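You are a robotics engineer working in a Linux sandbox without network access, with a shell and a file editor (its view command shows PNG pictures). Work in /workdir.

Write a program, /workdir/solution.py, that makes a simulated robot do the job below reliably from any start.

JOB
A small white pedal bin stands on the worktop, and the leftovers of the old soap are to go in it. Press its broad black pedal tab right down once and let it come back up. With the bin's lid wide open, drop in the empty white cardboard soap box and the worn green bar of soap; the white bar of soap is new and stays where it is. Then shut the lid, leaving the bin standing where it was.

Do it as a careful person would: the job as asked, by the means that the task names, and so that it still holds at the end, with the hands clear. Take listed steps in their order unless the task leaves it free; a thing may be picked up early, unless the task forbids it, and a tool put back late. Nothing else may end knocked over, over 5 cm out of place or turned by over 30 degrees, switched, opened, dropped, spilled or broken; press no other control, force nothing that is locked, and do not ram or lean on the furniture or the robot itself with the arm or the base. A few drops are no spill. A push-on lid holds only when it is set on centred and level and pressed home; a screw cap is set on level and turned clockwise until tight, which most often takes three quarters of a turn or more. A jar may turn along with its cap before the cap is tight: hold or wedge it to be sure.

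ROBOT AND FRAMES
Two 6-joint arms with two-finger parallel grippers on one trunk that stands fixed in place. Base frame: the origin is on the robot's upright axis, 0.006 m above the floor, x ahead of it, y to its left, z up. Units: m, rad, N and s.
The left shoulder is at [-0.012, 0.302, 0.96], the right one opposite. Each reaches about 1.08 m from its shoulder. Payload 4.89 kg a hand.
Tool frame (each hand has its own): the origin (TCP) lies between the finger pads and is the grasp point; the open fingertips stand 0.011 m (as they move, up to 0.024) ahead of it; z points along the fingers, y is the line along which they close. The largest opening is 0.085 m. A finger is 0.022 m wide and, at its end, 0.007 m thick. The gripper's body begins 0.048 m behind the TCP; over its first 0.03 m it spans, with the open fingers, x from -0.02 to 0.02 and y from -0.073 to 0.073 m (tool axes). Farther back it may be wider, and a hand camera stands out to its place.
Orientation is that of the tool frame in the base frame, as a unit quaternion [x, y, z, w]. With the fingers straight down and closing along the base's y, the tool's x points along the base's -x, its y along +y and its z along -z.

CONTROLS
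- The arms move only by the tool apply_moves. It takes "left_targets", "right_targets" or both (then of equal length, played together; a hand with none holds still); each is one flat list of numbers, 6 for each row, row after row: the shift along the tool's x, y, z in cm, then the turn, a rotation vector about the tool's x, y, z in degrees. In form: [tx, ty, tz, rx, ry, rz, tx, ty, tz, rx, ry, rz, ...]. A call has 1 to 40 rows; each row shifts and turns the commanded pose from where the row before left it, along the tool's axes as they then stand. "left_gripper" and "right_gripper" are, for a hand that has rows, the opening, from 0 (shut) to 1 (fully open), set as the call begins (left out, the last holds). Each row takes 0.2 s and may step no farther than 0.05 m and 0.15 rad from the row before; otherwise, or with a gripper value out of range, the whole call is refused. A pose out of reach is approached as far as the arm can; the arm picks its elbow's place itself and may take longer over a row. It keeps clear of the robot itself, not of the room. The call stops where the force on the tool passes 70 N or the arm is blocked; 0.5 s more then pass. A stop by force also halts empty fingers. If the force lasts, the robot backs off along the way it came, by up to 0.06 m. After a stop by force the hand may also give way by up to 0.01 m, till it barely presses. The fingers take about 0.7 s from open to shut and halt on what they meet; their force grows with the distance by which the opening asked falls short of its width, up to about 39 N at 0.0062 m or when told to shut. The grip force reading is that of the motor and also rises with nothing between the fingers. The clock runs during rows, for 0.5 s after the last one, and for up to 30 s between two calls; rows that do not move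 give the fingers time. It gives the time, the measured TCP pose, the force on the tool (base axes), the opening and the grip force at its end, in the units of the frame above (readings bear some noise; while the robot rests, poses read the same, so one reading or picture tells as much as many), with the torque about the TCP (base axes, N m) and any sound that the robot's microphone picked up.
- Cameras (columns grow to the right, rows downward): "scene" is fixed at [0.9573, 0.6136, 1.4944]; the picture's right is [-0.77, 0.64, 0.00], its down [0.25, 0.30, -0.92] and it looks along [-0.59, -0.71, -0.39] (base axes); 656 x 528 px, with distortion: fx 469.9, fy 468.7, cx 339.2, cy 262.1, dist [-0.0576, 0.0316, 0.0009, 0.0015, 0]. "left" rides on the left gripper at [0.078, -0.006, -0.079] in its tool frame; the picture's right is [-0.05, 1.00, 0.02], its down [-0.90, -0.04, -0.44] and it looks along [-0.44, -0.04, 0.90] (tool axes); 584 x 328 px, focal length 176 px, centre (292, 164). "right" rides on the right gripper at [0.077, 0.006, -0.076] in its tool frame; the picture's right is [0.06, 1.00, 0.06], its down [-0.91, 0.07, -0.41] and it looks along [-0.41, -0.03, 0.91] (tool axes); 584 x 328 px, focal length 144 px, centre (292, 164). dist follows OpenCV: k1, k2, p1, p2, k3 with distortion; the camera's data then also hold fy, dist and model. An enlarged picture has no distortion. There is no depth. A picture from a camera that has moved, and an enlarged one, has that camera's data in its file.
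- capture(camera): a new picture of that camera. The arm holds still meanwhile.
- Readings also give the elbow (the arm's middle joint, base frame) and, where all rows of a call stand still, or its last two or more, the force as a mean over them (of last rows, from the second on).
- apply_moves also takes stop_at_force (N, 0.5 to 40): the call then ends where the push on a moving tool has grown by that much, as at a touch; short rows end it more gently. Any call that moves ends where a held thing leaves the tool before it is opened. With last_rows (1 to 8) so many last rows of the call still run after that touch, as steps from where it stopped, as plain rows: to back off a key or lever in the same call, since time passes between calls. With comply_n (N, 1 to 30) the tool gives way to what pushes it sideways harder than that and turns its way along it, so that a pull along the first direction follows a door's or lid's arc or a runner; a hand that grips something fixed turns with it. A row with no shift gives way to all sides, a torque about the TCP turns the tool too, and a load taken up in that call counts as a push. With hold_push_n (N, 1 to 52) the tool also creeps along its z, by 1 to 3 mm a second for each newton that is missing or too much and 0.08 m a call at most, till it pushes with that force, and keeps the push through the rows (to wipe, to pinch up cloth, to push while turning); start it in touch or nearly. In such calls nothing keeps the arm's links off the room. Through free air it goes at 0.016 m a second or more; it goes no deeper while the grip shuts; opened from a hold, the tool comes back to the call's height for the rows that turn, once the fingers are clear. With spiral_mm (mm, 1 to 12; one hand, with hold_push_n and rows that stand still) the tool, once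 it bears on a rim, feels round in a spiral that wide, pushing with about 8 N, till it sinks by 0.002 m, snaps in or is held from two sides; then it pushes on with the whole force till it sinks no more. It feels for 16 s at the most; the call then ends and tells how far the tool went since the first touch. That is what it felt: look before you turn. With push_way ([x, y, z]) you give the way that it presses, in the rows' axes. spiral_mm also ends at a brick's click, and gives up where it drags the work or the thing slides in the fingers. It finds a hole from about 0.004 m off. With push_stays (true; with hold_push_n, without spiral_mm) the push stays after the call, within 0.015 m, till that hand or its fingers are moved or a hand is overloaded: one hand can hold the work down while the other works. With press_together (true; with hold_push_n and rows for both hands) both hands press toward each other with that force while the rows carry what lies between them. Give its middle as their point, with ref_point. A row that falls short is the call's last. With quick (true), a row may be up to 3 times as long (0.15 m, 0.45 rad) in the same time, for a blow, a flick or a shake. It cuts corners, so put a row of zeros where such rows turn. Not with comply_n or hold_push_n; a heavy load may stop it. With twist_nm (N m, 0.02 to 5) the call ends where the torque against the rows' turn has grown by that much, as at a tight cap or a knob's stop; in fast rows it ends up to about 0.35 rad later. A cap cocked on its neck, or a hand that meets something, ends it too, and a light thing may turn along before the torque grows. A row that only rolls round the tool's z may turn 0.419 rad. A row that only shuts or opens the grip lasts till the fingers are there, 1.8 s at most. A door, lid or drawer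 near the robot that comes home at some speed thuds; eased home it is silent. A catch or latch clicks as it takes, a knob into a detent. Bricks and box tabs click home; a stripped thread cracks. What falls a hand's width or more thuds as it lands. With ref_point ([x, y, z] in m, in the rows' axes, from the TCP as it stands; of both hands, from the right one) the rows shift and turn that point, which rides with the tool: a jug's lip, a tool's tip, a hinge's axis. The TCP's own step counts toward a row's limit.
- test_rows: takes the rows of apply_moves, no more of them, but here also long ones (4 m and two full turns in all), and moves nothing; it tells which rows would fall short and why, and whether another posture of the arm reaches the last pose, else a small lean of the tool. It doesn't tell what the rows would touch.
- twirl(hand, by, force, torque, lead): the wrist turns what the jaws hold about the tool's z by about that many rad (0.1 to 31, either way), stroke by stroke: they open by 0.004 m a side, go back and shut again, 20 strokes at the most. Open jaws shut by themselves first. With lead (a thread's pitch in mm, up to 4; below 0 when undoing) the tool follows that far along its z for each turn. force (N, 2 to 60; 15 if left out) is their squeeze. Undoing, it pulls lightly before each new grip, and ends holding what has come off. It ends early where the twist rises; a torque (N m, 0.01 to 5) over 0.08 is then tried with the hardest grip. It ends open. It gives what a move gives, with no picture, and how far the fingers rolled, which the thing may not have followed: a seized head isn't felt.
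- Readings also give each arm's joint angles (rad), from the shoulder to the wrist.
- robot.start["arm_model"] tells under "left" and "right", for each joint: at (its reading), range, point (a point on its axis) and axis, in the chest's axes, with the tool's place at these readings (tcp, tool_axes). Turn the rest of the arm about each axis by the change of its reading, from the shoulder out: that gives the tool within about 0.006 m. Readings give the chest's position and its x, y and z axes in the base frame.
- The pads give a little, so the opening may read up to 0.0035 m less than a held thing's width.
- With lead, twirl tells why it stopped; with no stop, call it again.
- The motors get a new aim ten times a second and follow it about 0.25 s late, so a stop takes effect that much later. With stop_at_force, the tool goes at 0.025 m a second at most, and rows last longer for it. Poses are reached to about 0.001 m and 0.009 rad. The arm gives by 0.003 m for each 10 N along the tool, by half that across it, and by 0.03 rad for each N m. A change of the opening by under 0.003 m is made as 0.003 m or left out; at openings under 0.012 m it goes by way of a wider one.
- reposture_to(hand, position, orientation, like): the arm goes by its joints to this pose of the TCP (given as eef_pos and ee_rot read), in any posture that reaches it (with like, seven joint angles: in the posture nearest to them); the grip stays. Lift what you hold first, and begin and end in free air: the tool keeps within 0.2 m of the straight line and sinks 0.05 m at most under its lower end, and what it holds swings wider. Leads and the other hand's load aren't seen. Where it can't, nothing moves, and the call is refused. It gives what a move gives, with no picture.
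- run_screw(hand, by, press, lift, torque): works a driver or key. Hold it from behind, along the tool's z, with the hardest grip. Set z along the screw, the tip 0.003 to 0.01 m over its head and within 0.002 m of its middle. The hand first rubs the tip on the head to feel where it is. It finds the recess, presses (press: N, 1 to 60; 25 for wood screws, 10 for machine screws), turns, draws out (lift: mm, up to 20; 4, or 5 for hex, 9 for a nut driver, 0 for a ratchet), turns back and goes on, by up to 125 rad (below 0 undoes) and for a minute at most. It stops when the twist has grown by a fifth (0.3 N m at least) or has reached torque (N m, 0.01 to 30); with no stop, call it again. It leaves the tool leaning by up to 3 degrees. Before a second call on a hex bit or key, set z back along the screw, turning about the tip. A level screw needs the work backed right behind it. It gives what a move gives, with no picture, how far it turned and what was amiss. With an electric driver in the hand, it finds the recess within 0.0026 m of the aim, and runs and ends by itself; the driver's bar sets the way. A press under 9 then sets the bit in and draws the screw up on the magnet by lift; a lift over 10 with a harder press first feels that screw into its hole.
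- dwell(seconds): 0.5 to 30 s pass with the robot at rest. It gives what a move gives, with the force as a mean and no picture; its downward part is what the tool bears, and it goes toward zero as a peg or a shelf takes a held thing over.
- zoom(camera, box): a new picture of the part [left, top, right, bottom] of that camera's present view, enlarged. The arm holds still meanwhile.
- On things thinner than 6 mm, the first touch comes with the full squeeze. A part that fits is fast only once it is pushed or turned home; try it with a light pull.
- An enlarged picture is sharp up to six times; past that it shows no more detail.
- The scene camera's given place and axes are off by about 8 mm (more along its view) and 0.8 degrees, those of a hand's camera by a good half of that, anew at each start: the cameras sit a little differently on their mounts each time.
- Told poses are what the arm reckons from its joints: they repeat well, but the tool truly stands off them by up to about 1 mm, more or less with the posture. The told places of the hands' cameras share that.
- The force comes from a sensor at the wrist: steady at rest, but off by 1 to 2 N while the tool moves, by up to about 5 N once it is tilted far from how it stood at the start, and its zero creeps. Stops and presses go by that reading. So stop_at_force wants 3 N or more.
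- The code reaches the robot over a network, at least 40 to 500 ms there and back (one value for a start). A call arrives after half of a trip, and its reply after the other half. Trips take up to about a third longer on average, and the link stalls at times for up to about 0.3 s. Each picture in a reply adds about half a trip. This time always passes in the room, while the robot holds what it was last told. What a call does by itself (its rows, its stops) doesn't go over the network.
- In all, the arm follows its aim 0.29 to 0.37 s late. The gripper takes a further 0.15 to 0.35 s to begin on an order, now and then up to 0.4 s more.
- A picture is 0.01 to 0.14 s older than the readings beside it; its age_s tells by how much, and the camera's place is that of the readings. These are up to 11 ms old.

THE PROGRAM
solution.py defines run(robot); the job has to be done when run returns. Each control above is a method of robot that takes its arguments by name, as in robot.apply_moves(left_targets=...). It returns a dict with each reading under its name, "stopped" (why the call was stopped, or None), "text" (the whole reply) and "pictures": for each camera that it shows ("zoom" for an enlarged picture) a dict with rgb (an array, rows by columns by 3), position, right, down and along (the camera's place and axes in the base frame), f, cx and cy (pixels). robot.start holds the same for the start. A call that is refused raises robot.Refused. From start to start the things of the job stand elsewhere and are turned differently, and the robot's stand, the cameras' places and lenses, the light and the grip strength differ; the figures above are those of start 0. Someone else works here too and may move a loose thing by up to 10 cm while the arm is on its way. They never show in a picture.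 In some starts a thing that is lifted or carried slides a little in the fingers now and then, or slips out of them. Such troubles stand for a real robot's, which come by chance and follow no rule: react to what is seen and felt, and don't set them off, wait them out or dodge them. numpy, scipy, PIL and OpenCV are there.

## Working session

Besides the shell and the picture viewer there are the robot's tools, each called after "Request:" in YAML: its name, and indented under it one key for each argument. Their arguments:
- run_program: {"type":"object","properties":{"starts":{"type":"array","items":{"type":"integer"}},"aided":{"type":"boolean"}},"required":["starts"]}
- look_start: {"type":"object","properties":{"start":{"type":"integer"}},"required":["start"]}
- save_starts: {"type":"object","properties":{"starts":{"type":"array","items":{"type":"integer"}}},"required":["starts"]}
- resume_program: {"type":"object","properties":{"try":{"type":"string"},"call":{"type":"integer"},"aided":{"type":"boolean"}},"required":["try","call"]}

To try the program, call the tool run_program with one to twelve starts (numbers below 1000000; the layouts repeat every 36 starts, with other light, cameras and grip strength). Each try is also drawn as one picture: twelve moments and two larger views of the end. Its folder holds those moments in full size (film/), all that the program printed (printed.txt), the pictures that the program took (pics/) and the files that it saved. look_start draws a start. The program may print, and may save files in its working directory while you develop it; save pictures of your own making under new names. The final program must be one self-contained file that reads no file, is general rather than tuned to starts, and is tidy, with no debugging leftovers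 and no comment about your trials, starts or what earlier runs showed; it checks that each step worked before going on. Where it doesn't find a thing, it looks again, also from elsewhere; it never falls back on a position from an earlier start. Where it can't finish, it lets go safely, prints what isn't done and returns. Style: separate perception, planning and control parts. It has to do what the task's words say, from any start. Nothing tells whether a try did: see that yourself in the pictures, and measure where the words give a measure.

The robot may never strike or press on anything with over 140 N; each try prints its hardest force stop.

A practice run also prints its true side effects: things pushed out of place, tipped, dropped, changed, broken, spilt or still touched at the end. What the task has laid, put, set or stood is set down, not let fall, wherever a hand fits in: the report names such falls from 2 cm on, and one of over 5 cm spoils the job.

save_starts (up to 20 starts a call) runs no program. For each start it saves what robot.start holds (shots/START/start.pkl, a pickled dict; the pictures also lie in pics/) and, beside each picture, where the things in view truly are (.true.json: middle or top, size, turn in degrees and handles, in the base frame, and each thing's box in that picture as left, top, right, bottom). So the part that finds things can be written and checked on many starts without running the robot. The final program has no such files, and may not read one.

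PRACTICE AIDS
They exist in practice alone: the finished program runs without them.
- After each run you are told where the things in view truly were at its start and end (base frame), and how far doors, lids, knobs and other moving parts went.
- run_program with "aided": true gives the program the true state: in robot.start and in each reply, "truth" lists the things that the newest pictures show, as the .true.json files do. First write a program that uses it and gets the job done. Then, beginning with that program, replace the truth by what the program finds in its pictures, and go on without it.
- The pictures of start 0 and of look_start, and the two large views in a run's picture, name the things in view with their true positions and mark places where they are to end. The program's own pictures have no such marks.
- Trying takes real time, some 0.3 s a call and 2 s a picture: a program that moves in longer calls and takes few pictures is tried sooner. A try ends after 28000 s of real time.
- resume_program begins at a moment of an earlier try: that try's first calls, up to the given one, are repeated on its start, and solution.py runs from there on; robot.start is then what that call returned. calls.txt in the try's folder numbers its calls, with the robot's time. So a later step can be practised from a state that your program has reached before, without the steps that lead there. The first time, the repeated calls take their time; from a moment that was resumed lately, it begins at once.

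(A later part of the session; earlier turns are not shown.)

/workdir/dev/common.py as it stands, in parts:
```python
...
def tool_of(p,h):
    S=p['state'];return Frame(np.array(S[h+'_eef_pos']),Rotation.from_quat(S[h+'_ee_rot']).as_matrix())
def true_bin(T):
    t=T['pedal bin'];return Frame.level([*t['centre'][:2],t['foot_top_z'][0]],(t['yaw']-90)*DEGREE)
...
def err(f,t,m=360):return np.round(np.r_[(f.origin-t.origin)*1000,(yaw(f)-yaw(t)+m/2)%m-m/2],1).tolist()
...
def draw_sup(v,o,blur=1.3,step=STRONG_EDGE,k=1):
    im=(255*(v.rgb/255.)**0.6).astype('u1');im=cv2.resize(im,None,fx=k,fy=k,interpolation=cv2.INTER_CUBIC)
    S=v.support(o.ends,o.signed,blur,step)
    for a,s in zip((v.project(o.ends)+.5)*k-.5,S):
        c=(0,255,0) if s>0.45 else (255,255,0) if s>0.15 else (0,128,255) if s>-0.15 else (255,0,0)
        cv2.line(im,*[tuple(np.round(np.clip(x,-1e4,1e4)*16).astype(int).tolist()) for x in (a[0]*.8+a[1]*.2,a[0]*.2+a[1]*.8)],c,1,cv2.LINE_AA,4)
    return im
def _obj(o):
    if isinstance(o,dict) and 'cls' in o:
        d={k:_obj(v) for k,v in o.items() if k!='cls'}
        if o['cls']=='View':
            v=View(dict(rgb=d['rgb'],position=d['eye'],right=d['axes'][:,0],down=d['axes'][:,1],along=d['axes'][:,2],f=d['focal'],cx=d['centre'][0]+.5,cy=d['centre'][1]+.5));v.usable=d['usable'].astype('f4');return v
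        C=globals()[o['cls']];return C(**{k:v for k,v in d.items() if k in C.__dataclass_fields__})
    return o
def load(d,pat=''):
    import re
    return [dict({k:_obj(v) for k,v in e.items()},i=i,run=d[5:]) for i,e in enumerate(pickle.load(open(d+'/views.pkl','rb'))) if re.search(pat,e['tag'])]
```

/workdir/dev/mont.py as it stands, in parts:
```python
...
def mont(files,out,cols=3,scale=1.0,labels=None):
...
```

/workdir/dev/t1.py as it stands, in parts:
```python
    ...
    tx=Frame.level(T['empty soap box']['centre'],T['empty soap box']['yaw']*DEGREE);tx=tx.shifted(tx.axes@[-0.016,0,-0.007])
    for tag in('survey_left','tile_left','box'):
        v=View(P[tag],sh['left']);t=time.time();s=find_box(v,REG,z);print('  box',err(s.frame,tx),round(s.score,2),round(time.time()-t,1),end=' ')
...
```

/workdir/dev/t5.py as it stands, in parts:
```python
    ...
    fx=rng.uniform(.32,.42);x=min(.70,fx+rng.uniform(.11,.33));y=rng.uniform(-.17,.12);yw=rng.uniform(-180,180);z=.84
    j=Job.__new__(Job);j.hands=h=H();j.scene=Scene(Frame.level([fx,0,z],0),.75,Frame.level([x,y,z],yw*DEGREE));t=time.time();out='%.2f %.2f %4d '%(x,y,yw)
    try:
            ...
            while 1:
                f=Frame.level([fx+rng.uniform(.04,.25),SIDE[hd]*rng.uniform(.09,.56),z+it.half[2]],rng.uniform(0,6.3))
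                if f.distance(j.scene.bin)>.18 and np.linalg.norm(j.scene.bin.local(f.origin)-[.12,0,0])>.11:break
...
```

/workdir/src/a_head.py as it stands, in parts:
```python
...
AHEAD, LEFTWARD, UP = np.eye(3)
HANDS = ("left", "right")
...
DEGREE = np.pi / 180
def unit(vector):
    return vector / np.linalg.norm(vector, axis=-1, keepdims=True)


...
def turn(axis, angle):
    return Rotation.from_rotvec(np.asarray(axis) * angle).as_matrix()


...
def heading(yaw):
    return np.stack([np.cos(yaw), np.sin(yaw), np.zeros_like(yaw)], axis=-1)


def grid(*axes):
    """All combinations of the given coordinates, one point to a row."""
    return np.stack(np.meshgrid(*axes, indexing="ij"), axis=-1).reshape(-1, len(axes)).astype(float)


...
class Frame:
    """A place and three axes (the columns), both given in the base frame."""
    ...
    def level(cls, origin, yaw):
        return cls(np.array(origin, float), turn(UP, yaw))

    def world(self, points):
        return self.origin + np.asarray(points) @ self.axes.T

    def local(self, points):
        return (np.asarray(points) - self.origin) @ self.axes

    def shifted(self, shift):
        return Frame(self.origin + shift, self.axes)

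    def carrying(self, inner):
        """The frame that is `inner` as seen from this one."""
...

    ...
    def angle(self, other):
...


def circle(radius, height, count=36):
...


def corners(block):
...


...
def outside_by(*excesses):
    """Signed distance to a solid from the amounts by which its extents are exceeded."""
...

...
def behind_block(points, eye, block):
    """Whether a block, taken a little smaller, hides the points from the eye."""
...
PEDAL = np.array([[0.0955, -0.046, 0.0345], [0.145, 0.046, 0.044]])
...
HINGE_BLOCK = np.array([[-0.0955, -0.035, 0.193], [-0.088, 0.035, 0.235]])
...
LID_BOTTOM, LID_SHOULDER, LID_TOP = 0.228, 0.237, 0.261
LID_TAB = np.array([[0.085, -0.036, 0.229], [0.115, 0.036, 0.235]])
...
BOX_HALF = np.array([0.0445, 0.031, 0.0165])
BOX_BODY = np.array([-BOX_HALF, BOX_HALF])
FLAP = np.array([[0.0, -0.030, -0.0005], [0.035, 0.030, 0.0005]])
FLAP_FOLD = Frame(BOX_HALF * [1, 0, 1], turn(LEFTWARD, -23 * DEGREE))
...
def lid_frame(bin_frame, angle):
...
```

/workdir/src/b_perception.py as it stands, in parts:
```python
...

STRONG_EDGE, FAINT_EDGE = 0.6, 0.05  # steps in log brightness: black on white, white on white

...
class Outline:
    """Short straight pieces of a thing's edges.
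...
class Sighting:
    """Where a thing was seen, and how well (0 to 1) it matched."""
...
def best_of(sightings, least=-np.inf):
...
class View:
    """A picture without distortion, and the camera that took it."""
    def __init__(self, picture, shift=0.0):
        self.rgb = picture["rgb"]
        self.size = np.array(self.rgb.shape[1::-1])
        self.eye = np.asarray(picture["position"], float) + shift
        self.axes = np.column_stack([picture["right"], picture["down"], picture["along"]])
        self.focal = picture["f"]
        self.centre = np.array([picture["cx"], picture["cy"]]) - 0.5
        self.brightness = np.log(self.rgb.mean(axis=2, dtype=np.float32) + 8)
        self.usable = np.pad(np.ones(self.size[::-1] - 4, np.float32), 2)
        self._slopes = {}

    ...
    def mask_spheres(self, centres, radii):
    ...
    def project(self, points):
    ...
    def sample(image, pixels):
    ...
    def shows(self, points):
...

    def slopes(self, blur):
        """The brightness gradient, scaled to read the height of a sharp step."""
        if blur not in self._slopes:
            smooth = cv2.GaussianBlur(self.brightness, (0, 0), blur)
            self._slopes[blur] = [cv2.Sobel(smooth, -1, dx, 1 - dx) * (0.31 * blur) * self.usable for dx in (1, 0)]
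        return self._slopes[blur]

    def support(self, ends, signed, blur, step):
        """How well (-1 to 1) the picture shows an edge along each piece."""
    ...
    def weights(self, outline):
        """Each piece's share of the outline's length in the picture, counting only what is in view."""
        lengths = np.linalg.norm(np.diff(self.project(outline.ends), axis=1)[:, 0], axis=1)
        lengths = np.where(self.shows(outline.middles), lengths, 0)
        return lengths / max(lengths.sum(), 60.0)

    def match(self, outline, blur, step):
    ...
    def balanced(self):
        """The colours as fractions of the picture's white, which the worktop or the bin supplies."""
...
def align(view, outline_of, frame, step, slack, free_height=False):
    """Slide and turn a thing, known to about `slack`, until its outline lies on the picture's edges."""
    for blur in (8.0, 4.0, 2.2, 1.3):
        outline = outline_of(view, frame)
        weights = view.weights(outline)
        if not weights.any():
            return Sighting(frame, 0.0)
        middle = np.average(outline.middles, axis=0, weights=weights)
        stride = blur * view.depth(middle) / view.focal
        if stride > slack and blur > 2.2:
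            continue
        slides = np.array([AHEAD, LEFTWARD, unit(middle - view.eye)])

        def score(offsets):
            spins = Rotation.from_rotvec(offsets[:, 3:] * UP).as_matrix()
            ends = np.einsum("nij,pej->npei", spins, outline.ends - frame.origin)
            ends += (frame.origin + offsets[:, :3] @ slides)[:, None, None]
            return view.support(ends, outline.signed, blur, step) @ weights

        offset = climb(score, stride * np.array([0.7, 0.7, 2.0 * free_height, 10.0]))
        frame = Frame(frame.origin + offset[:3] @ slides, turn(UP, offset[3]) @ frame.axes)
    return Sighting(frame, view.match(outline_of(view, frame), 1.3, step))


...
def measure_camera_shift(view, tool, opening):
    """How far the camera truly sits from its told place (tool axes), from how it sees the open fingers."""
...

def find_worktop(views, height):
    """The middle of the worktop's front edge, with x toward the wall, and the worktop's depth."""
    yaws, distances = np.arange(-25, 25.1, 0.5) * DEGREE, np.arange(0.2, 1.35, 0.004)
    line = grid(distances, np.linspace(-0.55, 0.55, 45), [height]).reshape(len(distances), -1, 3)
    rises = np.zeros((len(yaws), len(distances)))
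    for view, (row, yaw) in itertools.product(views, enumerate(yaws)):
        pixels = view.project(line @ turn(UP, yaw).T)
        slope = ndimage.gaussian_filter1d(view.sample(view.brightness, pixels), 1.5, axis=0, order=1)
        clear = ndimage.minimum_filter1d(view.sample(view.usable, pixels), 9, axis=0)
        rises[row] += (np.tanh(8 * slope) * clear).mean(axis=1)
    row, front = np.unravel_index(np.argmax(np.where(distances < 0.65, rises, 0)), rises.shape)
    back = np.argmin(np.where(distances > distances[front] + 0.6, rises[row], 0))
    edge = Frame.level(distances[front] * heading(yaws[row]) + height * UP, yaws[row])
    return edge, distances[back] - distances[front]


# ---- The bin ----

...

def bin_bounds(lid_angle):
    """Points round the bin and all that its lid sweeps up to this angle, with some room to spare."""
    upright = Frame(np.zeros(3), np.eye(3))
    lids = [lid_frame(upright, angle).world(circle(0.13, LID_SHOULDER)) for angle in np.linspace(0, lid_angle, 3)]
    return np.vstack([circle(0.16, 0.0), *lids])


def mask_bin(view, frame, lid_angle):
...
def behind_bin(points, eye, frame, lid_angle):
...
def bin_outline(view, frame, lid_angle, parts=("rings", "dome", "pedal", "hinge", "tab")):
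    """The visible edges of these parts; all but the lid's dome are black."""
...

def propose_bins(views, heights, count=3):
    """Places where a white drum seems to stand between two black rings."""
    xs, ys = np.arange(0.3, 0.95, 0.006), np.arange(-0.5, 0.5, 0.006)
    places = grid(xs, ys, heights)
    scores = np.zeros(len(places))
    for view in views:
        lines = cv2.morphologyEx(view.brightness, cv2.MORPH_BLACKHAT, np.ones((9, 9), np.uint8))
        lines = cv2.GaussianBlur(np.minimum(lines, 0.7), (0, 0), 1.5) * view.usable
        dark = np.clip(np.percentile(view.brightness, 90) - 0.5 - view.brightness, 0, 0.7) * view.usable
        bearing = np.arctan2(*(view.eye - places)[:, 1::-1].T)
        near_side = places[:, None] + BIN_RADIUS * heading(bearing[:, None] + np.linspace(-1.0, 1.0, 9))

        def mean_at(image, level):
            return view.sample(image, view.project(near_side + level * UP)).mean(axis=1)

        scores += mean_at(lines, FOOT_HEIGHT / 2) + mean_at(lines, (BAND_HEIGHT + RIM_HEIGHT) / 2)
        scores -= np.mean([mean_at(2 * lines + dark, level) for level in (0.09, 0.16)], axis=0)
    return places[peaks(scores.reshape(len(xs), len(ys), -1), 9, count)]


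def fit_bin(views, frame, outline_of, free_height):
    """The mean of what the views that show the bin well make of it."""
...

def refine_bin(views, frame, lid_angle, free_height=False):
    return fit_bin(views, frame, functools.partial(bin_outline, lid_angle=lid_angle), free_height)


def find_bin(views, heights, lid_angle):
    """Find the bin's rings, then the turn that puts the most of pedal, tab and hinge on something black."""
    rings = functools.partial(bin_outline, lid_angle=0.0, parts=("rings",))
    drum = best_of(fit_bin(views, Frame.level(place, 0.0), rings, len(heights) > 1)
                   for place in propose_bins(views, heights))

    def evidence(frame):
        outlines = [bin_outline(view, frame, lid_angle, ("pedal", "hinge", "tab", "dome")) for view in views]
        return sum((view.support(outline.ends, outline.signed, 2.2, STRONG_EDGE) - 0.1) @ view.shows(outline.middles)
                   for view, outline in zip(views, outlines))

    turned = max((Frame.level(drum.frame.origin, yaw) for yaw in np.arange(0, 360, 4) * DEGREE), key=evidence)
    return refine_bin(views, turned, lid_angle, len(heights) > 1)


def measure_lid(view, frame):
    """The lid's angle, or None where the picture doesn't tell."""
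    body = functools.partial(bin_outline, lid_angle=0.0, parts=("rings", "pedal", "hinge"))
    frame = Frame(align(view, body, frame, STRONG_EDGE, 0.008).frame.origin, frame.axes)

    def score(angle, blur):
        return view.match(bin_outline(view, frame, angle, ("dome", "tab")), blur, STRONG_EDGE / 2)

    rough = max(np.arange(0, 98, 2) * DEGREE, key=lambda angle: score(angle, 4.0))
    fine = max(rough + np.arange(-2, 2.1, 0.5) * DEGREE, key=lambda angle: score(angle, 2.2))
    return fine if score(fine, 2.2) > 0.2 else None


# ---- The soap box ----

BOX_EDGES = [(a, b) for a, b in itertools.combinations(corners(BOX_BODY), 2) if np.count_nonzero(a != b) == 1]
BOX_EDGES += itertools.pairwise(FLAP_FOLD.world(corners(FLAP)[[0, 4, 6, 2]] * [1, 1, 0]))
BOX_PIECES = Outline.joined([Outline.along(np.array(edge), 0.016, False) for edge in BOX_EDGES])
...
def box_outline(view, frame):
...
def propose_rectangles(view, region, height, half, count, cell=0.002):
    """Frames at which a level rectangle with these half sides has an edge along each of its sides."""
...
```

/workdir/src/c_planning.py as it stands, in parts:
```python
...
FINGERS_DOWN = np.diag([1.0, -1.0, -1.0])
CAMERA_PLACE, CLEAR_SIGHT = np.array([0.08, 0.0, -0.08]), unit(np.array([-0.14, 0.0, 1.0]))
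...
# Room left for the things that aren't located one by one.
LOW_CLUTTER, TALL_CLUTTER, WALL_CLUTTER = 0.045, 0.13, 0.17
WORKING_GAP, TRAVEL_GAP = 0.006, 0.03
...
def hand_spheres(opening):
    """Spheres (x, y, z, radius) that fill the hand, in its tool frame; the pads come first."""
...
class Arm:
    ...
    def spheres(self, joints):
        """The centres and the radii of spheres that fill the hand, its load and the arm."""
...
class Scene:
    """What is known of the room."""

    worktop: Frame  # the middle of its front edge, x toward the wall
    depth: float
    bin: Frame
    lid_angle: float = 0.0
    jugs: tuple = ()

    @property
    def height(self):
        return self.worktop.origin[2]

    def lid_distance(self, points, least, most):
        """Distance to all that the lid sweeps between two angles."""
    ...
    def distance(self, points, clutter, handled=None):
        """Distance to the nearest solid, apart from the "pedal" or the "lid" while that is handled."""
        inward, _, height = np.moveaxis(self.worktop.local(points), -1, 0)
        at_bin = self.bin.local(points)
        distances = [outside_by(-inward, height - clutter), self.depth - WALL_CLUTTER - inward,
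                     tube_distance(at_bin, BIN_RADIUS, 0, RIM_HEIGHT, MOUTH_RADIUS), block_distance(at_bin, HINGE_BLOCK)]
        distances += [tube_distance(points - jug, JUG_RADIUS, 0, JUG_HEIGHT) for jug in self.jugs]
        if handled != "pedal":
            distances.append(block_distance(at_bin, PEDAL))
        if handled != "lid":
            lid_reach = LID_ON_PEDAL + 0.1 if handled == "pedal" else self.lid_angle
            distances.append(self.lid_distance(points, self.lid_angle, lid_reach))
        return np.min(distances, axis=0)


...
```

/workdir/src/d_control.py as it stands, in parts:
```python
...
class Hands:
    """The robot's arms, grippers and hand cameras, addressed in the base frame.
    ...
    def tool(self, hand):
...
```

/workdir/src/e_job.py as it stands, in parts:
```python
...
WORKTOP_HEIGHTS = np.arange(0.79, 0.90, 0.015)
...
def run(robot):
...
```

View /workdir/dev/m1.png

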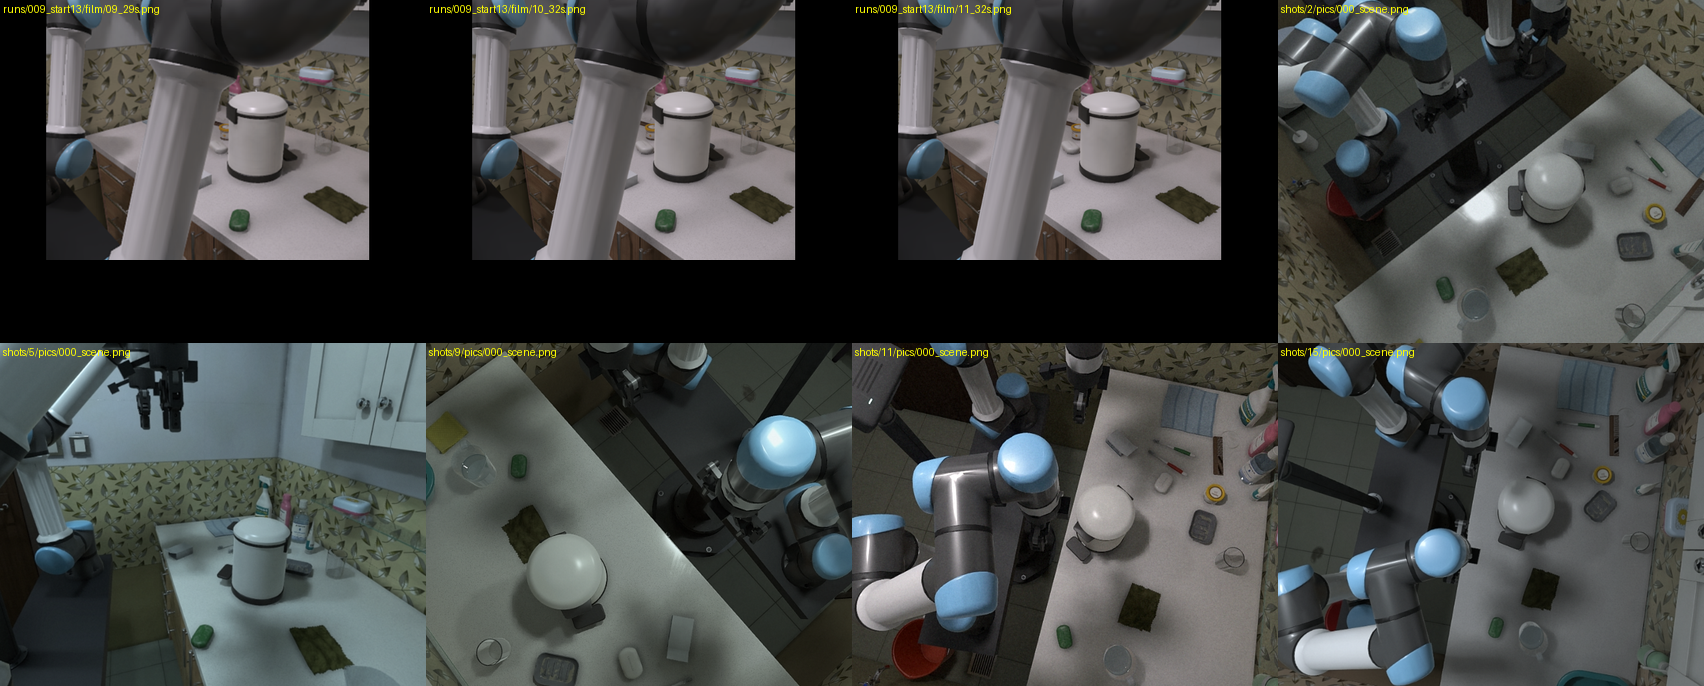

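```bash
cd /workdir && python3 - <<'E'
s=open('/workdir/src/b_perception.py').read()
a=s.index('def find_worktop');b=s.index('# ---- The bin ----')
s=s[:a]+'''def brightening(views, lines):
    """How consistently the pictures get brighter from each line of points to the next."""
    total = 0.0
    for view in views:
        pixels = view.project(lines)
        slope = ndimage.gaussian_filter1d(view.sample(view.brightness, pixels), 1.5, axis=0, order=1)
        total += (np.tanh(8 * slope) * ndimage.minimum_filter1d(view.sample(view.usable, pixels), 15, axis=0)).mean(axis=1)
    return total


def find_worktop(views, height):
    """The middle of the worktop's front edge, with x toward the back wall, and its depth and half its width."""
    yaws, xs, ys = np.arange(-25, 25.1, 0.5) * DEGREE, np.arange(0.2, 1.35, 0.004), np.arange(-1.1, 1.1, 0.004)
    across = grid(xs, np.linspace(-0.55, 0.55, 45), [0]).reshape(len(xs), -1, 3)
    rises = np.array([brightening(views, Frame.level(height * UP, yaw).world(across)) for yaw in yaws])
    row, front = np.unravel_index(np.argmax(rises * (xs < 0.65)), rises.shape)
    back = np.argmin(rises[row] * (xs > xs[front] + 0.6))
    edge = Frame.level(xs[front] * heading(yaws[row]) + height * UP, yaws[row])
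    rises = brightening(views, edge.world(ys[:, None, None] * LEFTWARD + np.linspace(0.02, 0.3, 15)[:, None] * AHEAD))
    right, left = ys[np.argmax(rises * (ys < -0.6))], ys[np.argmin(rises * (ys > 0.6))]
    return edge.shifted(edge.axes[:, 1] * (left + right) / 2), xs[back] - xs[front], (left - right) / 2


'''+s[b:]
s=s.replace('''    def slopes(self, blur):''','''    def darkness(self, points):
        """For those of the points that are in view: 0 on white things, even shaded ones, up to 1 on black ones."""
        shade = self.white - self.sample(self.brightness, self.project(points[self.shows(points)]))
        return np.clip((shade - 0.5) / 0.4, 0, 1)

    def slopes(self, blur):''')
s=s.replace("        self.usable = np.pad","        self.white = np.percentile(self.brightness, 85)\n        self.usable = np.pad")
s=s.replace("STRONG_EDGE, FAINT_EDGE = 0.6, 0.05","STRONG_EDGE, FAINT_EDGE = 0.35, 0.05")
s=s.replace('''

def bin_bounds(''','''BLACK_ON_BODY = np.vstack([grid((0.108, 0.122, 0.136), np.linspace(-0.034, 0.034, 5), [PEDAL[1, 2]]),
                           grid([HINGE_BLOCK[0, 0]], np.linspace(-0.025, 0.025, 4), (0.205, 0.215))])
BLACK_ON_LID = grid((0.101, 0.108), np.linspace(-0.027, 0.027, 5), LID_TAB[:, 2])
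WHITE_ON_LID = np.vstack([circle(radius, level, 8) for radius in (0.02, 0.05) for level in (LID_BOTTOM - 0.001, 0.25)])


def bin_bounds(''')
s=s.replace('''def propose_bins(''','''def wrong_tones(view, frame, lid_angle):
    """How many of some points that should be black look white, and the other way round."""
    lid = lid_frame(frame, lid_angle)
    black, white = (view.darkness(points[~behind_bin(points, view.eye, frame, lid_angle)]) for points in
                    (np.vstack([frame.world(BLACK_ON_BODY), lid.world(BLACK_ON_LID)]), lid.world(WHITE_ON_LID)))
    return (1 - black).sum() + white.sum()


def propose_bins(''')
a=s.index('def refine_bin');b=s.index('# ---- The soap box')
s=s[:a]+'''def refine_bin(views, frame, lid_angle, free_height=False):
    fit = fit_bin(views, frame, functools.partial(bin_outline, lid_angle=lid_angle), free_height)
    return Sighting(fit.frame, fit.score - 0.01 * np.mean([wrong_tones(view, fit.frame, lid_angle) for view in views]))


def find_bin(views, heights, lid_angle):
    """Find the bin's rings, then the turn that best puts pedal, tab and hinge on what is black."""
    rings = functools.partial(bin_outline, lid_angle=0.0, parts=("rings",))
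    drum = best_of(fit_bin(views, Frame.level(place, 0.0), rings, len(heights) > 1)
                   for place in propose_bins(views, heights))

    def evidence(frame):
        outlines = [bin_outline(view, frame, lid_angle, ("pedal", "hinge", "tab")) for view in views]
        return sum(view.support(outline.ends, True, 2.2, STRONG_EDGE).sum() - wrong_tones(view, frame, lid_angle)
                   for view, outline in zip(views, outlines))

    turned = max((Frame.level(drum.frame.origin, yaw) for yaw in np.arange(0, 360, 4) * DEGREE), key=evidence)
    return refine_bin(views, turned, lid_angle, len(heights) > 1)


def measure_lid(view, frame):
    """The lid's angle, or None where the picture doesn't tell."""
    body = functools.partial(bin_outline, lid_angle=0.0, parts=("rings", "hinge"))
    frame = Frame(align(view, body, frame, STRONG_EDGE, 0.012, free_height=True).frame.origin, frame.axes)

    def score(angle, blur):
        outline = bin_outline(view, frame, angle, ("dome", "tab"))
        return view.match(outline, blur, STRONG_EDGE / 2) - 0.02 * wrong_tones(view, frame, angle)

    rough = max(np.arange(0, 98, 2) * DEGREE, key=lambda angle: score(angle, 4.0))
    fine = max(rough + np.arange(-2, 2.1, 0.5) * DEGREE, key=lambda angle: score(angle, 2.2))
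    return fine if view.match(bin_outline(view, frame, fine, ("dome", "tab")), 2.2, STRONG_EDGE / 2) > 0.25 else None


'''+s[b:]
open('/workdir/src/b_perception.py','w').write(s)
s=open('/workdir/src/c_planning.py').read()
s=s.replace("LOW_CLUTTER, TALL_CLUTTER, WALL_CLUTTER = 0.045, 0.13, 0.17","LOW_CLUTTER, TALL_CLUTTER, BACK_WALL_CLUTTER, SIDE_WALL_CLUTTER = 0.045, 0.13, 0.17, 0.06")
s=s.replace("    depth: float\n","    depth: float\n    half_width: float\n").replace("inward, _, height = np","inward, aside, height = np")
s=s.replace("distances = [outside_by(-inward, height - clutter), self.depth - WALL_CLUTTER - inward,\n","distances = [outside_by(-inward, height - clutter),\n                     self.depth - BACK_WALL_CLUTTER - inward, self.half_width - SIDE_WALL_CLUTTER - np.abs(aside),\n")
open('/workdir/src/c_planning.py','w').write(s)
s=open('/workdir/dev/common.py').read()
s=s.replace("        C=globals()[o['cls']];","        d.setdefault('half_width',0.78);C=globals()[o['cls']];")
open('/workdir/dev/common.py','w').write(s)
s=open('/workdir/dev/t5.py').read()
s=s.replace("Frame.level([fx,0,z],0),.75,","Frame.level([fx,-0.07,z],0),.75,.78,").replace("rng.uniform(.09,.56)","rng.uniform(.09,.52)")
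open('/workdir/dev/t5.py','w').write(s)
E
cat > dev/t7.py <<'E'
# bin finder on start pictures of all shots + lid on logs
from common import *
import json
for s in range(20):
    d=pickle.load(open(f'shots/{s}/start.pkl','rb'));T={}
    for c in ['scene','left','right']:
        for t in json.load(open(f'shots/{s}/pics/000_{c}.true.json'))['things']:T.setdefault(t['name'],t)
    class R:start=d
    H=Hands(R);W=[View(d['pictures'][h]) for h in HANDS]
    for v in W:
        for a in map(H.arm,HANDS):v.mask_spheres(*a.spheres(a.joints))
    b=find_bin(W,WORKTOP_HEIGHTS,0);e,dep,hw=find_worktop(W,b.frame.origin[2]);print(s,np.round(err(b.frame,true_bin(T))).astype(int),'%.2f top %.2f %.2f'%(b.score,dep,hw),end=' | ',flush=True)
for r in glob.glob('runs/00[89]*'):
    E=load(r);b=find_bin([E[2]['view'],E[3]['view']],WORKTOP_HEIGHTS,0);print('\n',r,err(b.frame,true_bin(E[0]['truth'])),round(b.score,2),end=' ')
    for e in load(r,'lid_angle'):print(measure_lid(e['view'],e['scene'].bin)/DEGREE,e['truth']['pedal bin lid']['now'],end=' ; ')
E
export OMP_NUM_THREADS=1 OPENBLAS_NUM_THREADS=1; python3 dev/t5.py 2 25 > /tmp/a.txt & python3 dev/t7.py; wait; echo; grep FAIL /tmp/a.txt
```

```text
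0 [-2  1 -1  1] 0.29 top 0.75 0.79 | 1 [ 3 -2 -5  1] 0.36 top 0.76 0.79 | 2 [-2  3 -4  1] 0.48 top 0.76 0.79 | 3 [ 18   6 -41   0] 0.22 top 0.82 0.84 | 4 [  2   2 -19   0] 0.41 top 0.74 0.79 | 5 [ 3  2 -6  0] 0.62 top 0.75 0.78 | 6 [-1 -1 -4 -1] 0.36 top 0.76 0.78 | 7 [321 -93  26  91] 0.08 top 0.73 0.77 | 8 [ 4  5 -2 -1] 0.45 top 0.76 0.79 | 9 [2 1 0 1] 0.49 top 0.76 0.79 | 10 [430  25  35 165] 0.10 top 0.72 0.75 | 11 [ 801  617 -277  -71] 0.42 top 0.68 0.81 | 12 [ 790  672 -354  -43] 0.45 top 0.80 0.92 | 13 [ 33 -18 -84 151] 0.06 top 0.84 0.89 | 14 [  7   2 -18 176] 0.25 top 0.76 0.79 | 15 [-3  1 -4  1] 0.47 top 0.75 0.79 | 16 [-2 -7 -4  0] 0.30 top 0.75 0.79 | 17 [450 501 -34 -31] 0.31 top 0.77 0.82 | 18 [336  52  36 -90] 0.10 top 0.72 0.74 | 19 [ 1 -3  0  0] 0.51 top 0.74 0.78 | 
 runs/009_start13 [3.6, 1.5, -0.2, 3.2] 0.44 
 runs/008_start7 [-0.9, -1.2, -2.6, 0.6] 0.46 67.0 68.2 ; 93.0 92.3 ; 
 runs/009_start1 [3.5, -0.6, 0.4, 1.0] 0.41 
 runs/009_start4 [1.5, 0.0, 0.5, -0.2] 0.65 68.5 68.2 ; Traceback (most recent call last):
  File "/workdir/dev/t5.py", line 25, in <module>
    d=cheapest(j.planner(hd).drop(loose_opening(2*it.half[1])),'drop');j.go_to(d);out+='grasp %d c%.1f drop %d h%.3f '%(tilt(g),g.cost,tilt(d),d.poses[1].origin[2]-z-RIM_HEIGHT);h.set(hd,load=NO_LOAD,opening=.08)
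               ~~~~~~~~~~~~~~~~~~^^^^^^^^^^^^^^^^^^^^^^^^^^^^^
TypeError: Planner.drop() takes 1 positional argument but 2 were given
```

```bash
cd /workdir && sed -i 's/\.drop(loose_opening(2\*it.half\[1\]))/.drop()/' dev/t5.py && python3 - <<'E'
s=open('/workdir/src/b_perception.py').read()
s=s.replace('''        """Each piece's share of the outline's length in the picture, counting only what is in view."""
        lengths = np.linalg.norm(np.diff(self.project(outline.ends), axis=1)[:, 0], axis=1)
        lengths = np.where(self.shows(outline.middles), lengths, 0)
        return lengths / max(lengths.sum(), 60.0)''','''        """Each piece's share of the outline's length in the picture; less if little of the outline is in view."""
        shown = self.shows(outline.middles)
        lengths = shown * np.linalg.norm(np.diff(self.project(outline.ends), axis=1)[:, 0], axis=1)
        return lengths / max(lengths.sum(), 60.0) * min(1.0, 2 * shown.sum() / max(len(shown), 1))''')
s=s.replace('''    for blur in (8.0, 4.0, 2.2, 1.3):
        outline = outline_of(view, frame)''','''    guess = frame
    for blur in (8.0, 4.0, 2.2, 1.3):
        outline = outline_of(view, frame)''')
s=s.replace('''        if not weights.any():
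            return Sighting(frame, 0.0)''','''        if not weights.any() or frame.distance(guess) > 4 * slack:
            return Sighting(guess, 0.0)''')
s=s.replace("        dark = np.clip(np.percentile(view.brightness, 90) - 0.5","        dark = np.clip(view.white - 0.5")
open('/workdir/src/b_perception.py','w').write(s)
E
cat >> dev/common.py <<'E'
def true_box(T):
    t=T['empty soap box'];f=Frame.level(t['centre'],t['yaw']*DEGREE);return f.shifted(f.axes@[-0.016,0,-0.007])
def old_views(tags):
    "views of the early survey runs with masks"
    for f in sorted(glob.glob('runs/007_*/log.pkl'))+sorted(glob.glob('runs/005_*/log.pkl')):
        P={p['tag']:p for p in pickle.load(open(f,'rb'))};T=P['start']['truth'];tb=true_bin(T)
        for tag in tags:
            if tag not in P:continue
            p=P[tag];h=p['cam'];sh=0
            if 'fingers_'+h in P:
                q=P['fingers_'+h];tool=tool_of(q,h);sh=tool.axes@measure_camera_shift(View(q),tool,q['state'][h+'_width']).frame.origin
            v=View(p,sh);R=turn(UP,np.pi)@FINGERS_DOWN;S=hand_spheres(.085);v.mask_spheres(v.eye+(S[:,:3]-CAMERA_PLACE)@R.T,S[:,3]+.002);mask_bin(v,tb,0)
            yield dict(view=v,truth=T,run=f[5:-8],tag=tag,z=tb.origin[2],all=p['truth'],i=0)
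E
cat > dev/t8.py <<'E'
from common import *
def crisp(view,o):
    px=view.project(o.ends);run=px[:,1]-px[:,0];st=px[:,:1]+run[:,None]*np.linspace(.05,.95,10)[:,None];n=unit(run)[:,::-1]*[1,-1]
    sm=cv2.GaussianBlur(view.brightness,(0,0),0.7)
    prof=np.array([view.sample(sm,st+k*n[:,None]).mean(1) for k in np.arange(-7,7.1,1)])
    best=0
    for c in(6,7,8):
        step=prof[c+2]-prof[c-2];side=np.stack([prof[c+6]-prof[c+2],prof[c-2]-prof[c-6]])
        best=np.maximum(best,np.abs(step)-np.maximum((side*np.sign(step)).mean(0),0))
    return float((best/np.hypot(best,.04))@view.weights(o))
TOP=np.vstack([grid(np.linspace(-.037,.037,9),np.linspace(-.024,.024,7),[BOX_HALF[2]]),FLAP_FOLD.world(grid((.009,.018,.027),np.linspace(-.023,.023,7),[0]))])
def feats(v,s):
    o=box_outline(v,s.frame);px=v.project(s.frame.world(TOP));dx,dy=(v.sample(k,px) for k in v.slopes(1.3));dx2,dy2=(v.sample(k,px)*1.3/4 for k in v.slopes(4.0));g=np.hypot(dx-dx2,dy-dy2)
    B=v.balanced();c=np.stack([v.sample(B[...,k],px) for k in range(3)],1)+.02
    return np.round([s.score,crisp(v,o),np.minimum(g/.08,1).mean(),np.median(c.mean(1)),np.mean(np.ptp(c,axis=1)/c.mean(1))],2)
for e in old_views(['tile_left','box']):
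    v=e['view'];t=true_box(e['truth']);reg=((0.28,0.9),(-0.1,0.75)) if e['tag']!='box' else np.c_[t.origin[:2]-.13,t.origin[:2]+.13]
    G=[Frame(top.origin-BOX_HALF[2]*UP,top.axes@turn(UP,fl)) for top in propose_rectangles(v,reg,e['z']+.033,BOX_HALF,8) for fl in(0,np.pi)]
    S=[align(v,box_outline,f,FAINT_EDGE,.003) for f in G if v.shows(f.world(BOX_PIECES.middles)).mean()>.7]
    good=lambda s:s.frame.distance(t)<.017 and s.frame.angle(t)<.2
    a=best_of(s for s in S if good(s));b=best_of(s for s in S if not good(s))
    print(e['run'][2:].replace('_start',' '),e['tag'][:4],a and feats(v,a),'| false',b and feats(v,b),b and round(b.frame.distance(t),2))
E
export OMP_NUM_THREADS=1 OPENBLAS_NUM_THREADS=1; python3 dev/t5.py 2 25 > /tmp/a.txt & python3 dev/t8.py; wait; echo; grep FAIL /tmp/a.txt
```

```text
7 14 tile [0.72 0.83 0.3  0.89 0.05] | false [0.65 0.66 0.51 0.39 0.19] 0.35
7 14 box [0.65 0.69 0.26 0.83 0.05] | false [0.67 0.69 0.21 0.82 0.05] 0.03
7 39 tile [0.74 0.84 0.24 1.05 0.05] | false [0.76 0.83 0.43 1.05 0.04] 0.0
7 39 box [0.72 0.83 0.14 0.93 0.05] | false [0.67 0.74 0.17 0.6  0.05] 0.01
7 4 tile None | false [0.71 0.76 0.36 0.32 0.2 ] 0.61
7 4 box [0.55 0.57 0.16 0.88 0.03] | false [0.58 0.6  0.25 0.6  0.04] 0.01
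7 46 tile [0.82 0.93 0.29 1.03 0.05] | false [0.77 0.67 0.25 0.45 0.06] 0.26
7 46 box [0.68 0.75 0.11 0.93 0.05] | false [0.63 0.72 0.17 0.83 0.05] 0.0
7 55 tile [0.79 0.89 0.29 1.   0.03] | false [0.73 0.83 0.31 1.   0.03] 0.0
7 55 box [0.63 0.69 0.15 0.9  0.04] | false [0.63 0.71 0.16 0.94 0.03] 0.03
7 7 tile [0.89 0.96 0.34 1.21 0.05] | false [0.7  0.81 0.4  1.21 0.05] 0.02
7 7 box [0.55 0.57 0.16 1.07 0.03] | false [0.55 0.56 0.19 1.11 0.03] 0.01
5 1 tile None | false [0.78 0.85 0.31 1.   0.05] 0.04
5 1 box [0.77 0.9  0.11 0.97 0.05] | false [0.73 0.84 0.08 0.97 0.05] 0.04
5 13 tile [0.82 0.9  0.24 1.07 0.04] | false [0.62 0.65 0.35 0.85 0.02] 0.24
5 13 box [0.78 0.8  0.06 1.02 0.03] | false [0.66 0.8  0.06 1.02 0.03] 0.03
5 14 tile [0.65 0.82 0.21 0.88 0.06] | false [0.59 0.7  0.45 0.64 0.22] 0.38
5 14 box [0.62 0.77 0.12 0.87 0.06] | false [0.61 0.75 0.12 0.87 0.06] 0.03
5 2 tile [0.8  0.86 0.24 0.96 0.04] | false [0.78 0.84 0.33 0.96 0.04] 0.01
5 2 box [0.72 0.79 0.1  0.97 0.04] | false [0.65 0.7  0.19 0.97 0.03] 0.01
5 4 tile [0.79 0.89 0.27 1.02 0.04] | false [0.75 0.83 0.26 0.25 0.15] 0.55
5 4 box [0.73 0.82 0.1  1.   0.05] | false [0.68 0.81 0.17 1.   0.04] 0.01
5 5 tile [0.86 0.95 0.33 1.   0.03] | false [0.78 0.85 0.4  1.   0.03] 0.0
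5 5 box [0.79 0.89 0.07 0.98 0.04] | false [0.75 0.83 0.14 0.98 0.03] 0.0
5 7 tile [0.88 0.95 0.33 1.18 0.05] | false [0.73 0.84 0.31 1.17 0.05] 0.03
5 7 box [0.74 0.78 0.13 1.14 0.04] | false [0.8  0.84 0.14 1.14 0.04] 0.03
5 9 tile [0.91 0.98 0.26 1.   0.05] | false [0.85 0.88 0.25 1.   0.05] 0.03
5 9 box [0.86 0.91 0.07 1.02 0.04] | false [0.78 0.86 0.07 1.03 0.04] 0.03

0.54 -0.16  -63 FAIL there is no room to work the pedal and the lid t1 
```

```bash
cd /workdir && cat > dev/t9.py <<'E'
from common import *
import common
from scipy.optimize import minimize
D=[]
for e in old_views(['box','tile_left']):
    if e['tag']!='box' and e['run'][2]!='7':continue
    t=true_box(e['truth']);s=align(e['view'],box_outline,t,FAINT_EDGE,.006);D.append((e['view'],s.frame,e))
def pieces(d):
    H=d[:3];B=np.array([-H,H]);F=np.array([[0,-d[4],-.0005],[d[3],d[4],.0005]]);FF=Frame(H*[1,0,1]+[d[6],0,0],turn(LEFTWARD,-d[5]*30))
    E=[(a,b) for a,b in itertools.combinations(corners(B),2) if np.count_nonzero(a!=b)==1]+list(itertools.pairwise(FF.world(corners(F)[[0,4,6,2]]*[1,1,0])))
    P=np.array([np.linspace(a,b,5) for a,b in E]);return np.stack([P[:,:-1],P[:,1:]],2).reshape(-1,2,3)
d=np.r_[BOX_HALF,.035,.030,23*DEGREE/30,0];P0=pieces(d);W=[]
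for v,f,e in D:
    m=P0.mean(1);fl=f.carrying(FLAP_FOLD);hid=behind_block(m,f.local(v.eye),BOX_BODY)|behind_block(fl.local(f.world(m)),fl.local(v.eye),FLAP);w=np.linalg.norm(P0[:,0]-P0[:,1],axis=1)*~hid;W.append(w/w.sum())
def each(x,blur):
    P=pieces(x[:7]/1000);return [v.support(Frame(f.origin+np.r_[o[:2],0]/1000,turn(UP,o[2]*.02)@f.axes).world(P),False,blur,.1)@w for (v,f,_),o,w in zip(D,x[7:].reshape(-1,3),W)]
x=np.r_[d*1000,np.zeros(3*len(D))];print(np.round(each(x,1.3),2))
for blur in(4.,2.2,1.3):
    x=minimize(lambda x:-sum(each(x,blur)),x,method='L-BFGS-B',options=dict(eps=.02,maxiter=25)).x;print(blur,x[:7].round(1),'angle',x[5]*.03/DEGREE)
print(np.round(each(x,1.3),2))
ims=[];P=pieces(x[:7]/1000)
for (v,f,e),o,w in list(zip(D,x[7:].reshape(-1,3),W))[-9:]:
    E=Frame(f.origin+np.r_[o[:2],0]/1000,turn(UP,o[2]*.02)@f.axes).world(P)[w>0];ims.append(draw_sup(v,Outline(E,np.zeros(len(E),bool)),1.3,.05)[:,110:474])
mont(ims,'dev/m1.png',5,.95)
E
python3 dev/t9.py
```

```text
[0.49 0.55 0.46 0.66 0.44 0.44 0.54 0.71 0.63 0.7  0.4  0.81 0.66 0.62
 0.47 0.61 0.56 0.69 0.63 0.75]
4.0 [44.1 30.1 19.8 40.1 29.6  6.  -8.8] angle 10.302060525787985
2.2 [ 45.2  31.   15.8  41.2  30.5   8.  -10.3] angle 13.77231798925969
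1.3 [ 45.4  31.1  14.7  41.4  30.6   8.3 -10.8] angle 14.2480958200141
[0.56 0.56 0.43 0.65 0.47 0.39 0.49 0.73 0.72 0.74 0.38 0.82 0.74 0.63
 0.47 0.65 0.55 0.79 0.64 0.75]
```

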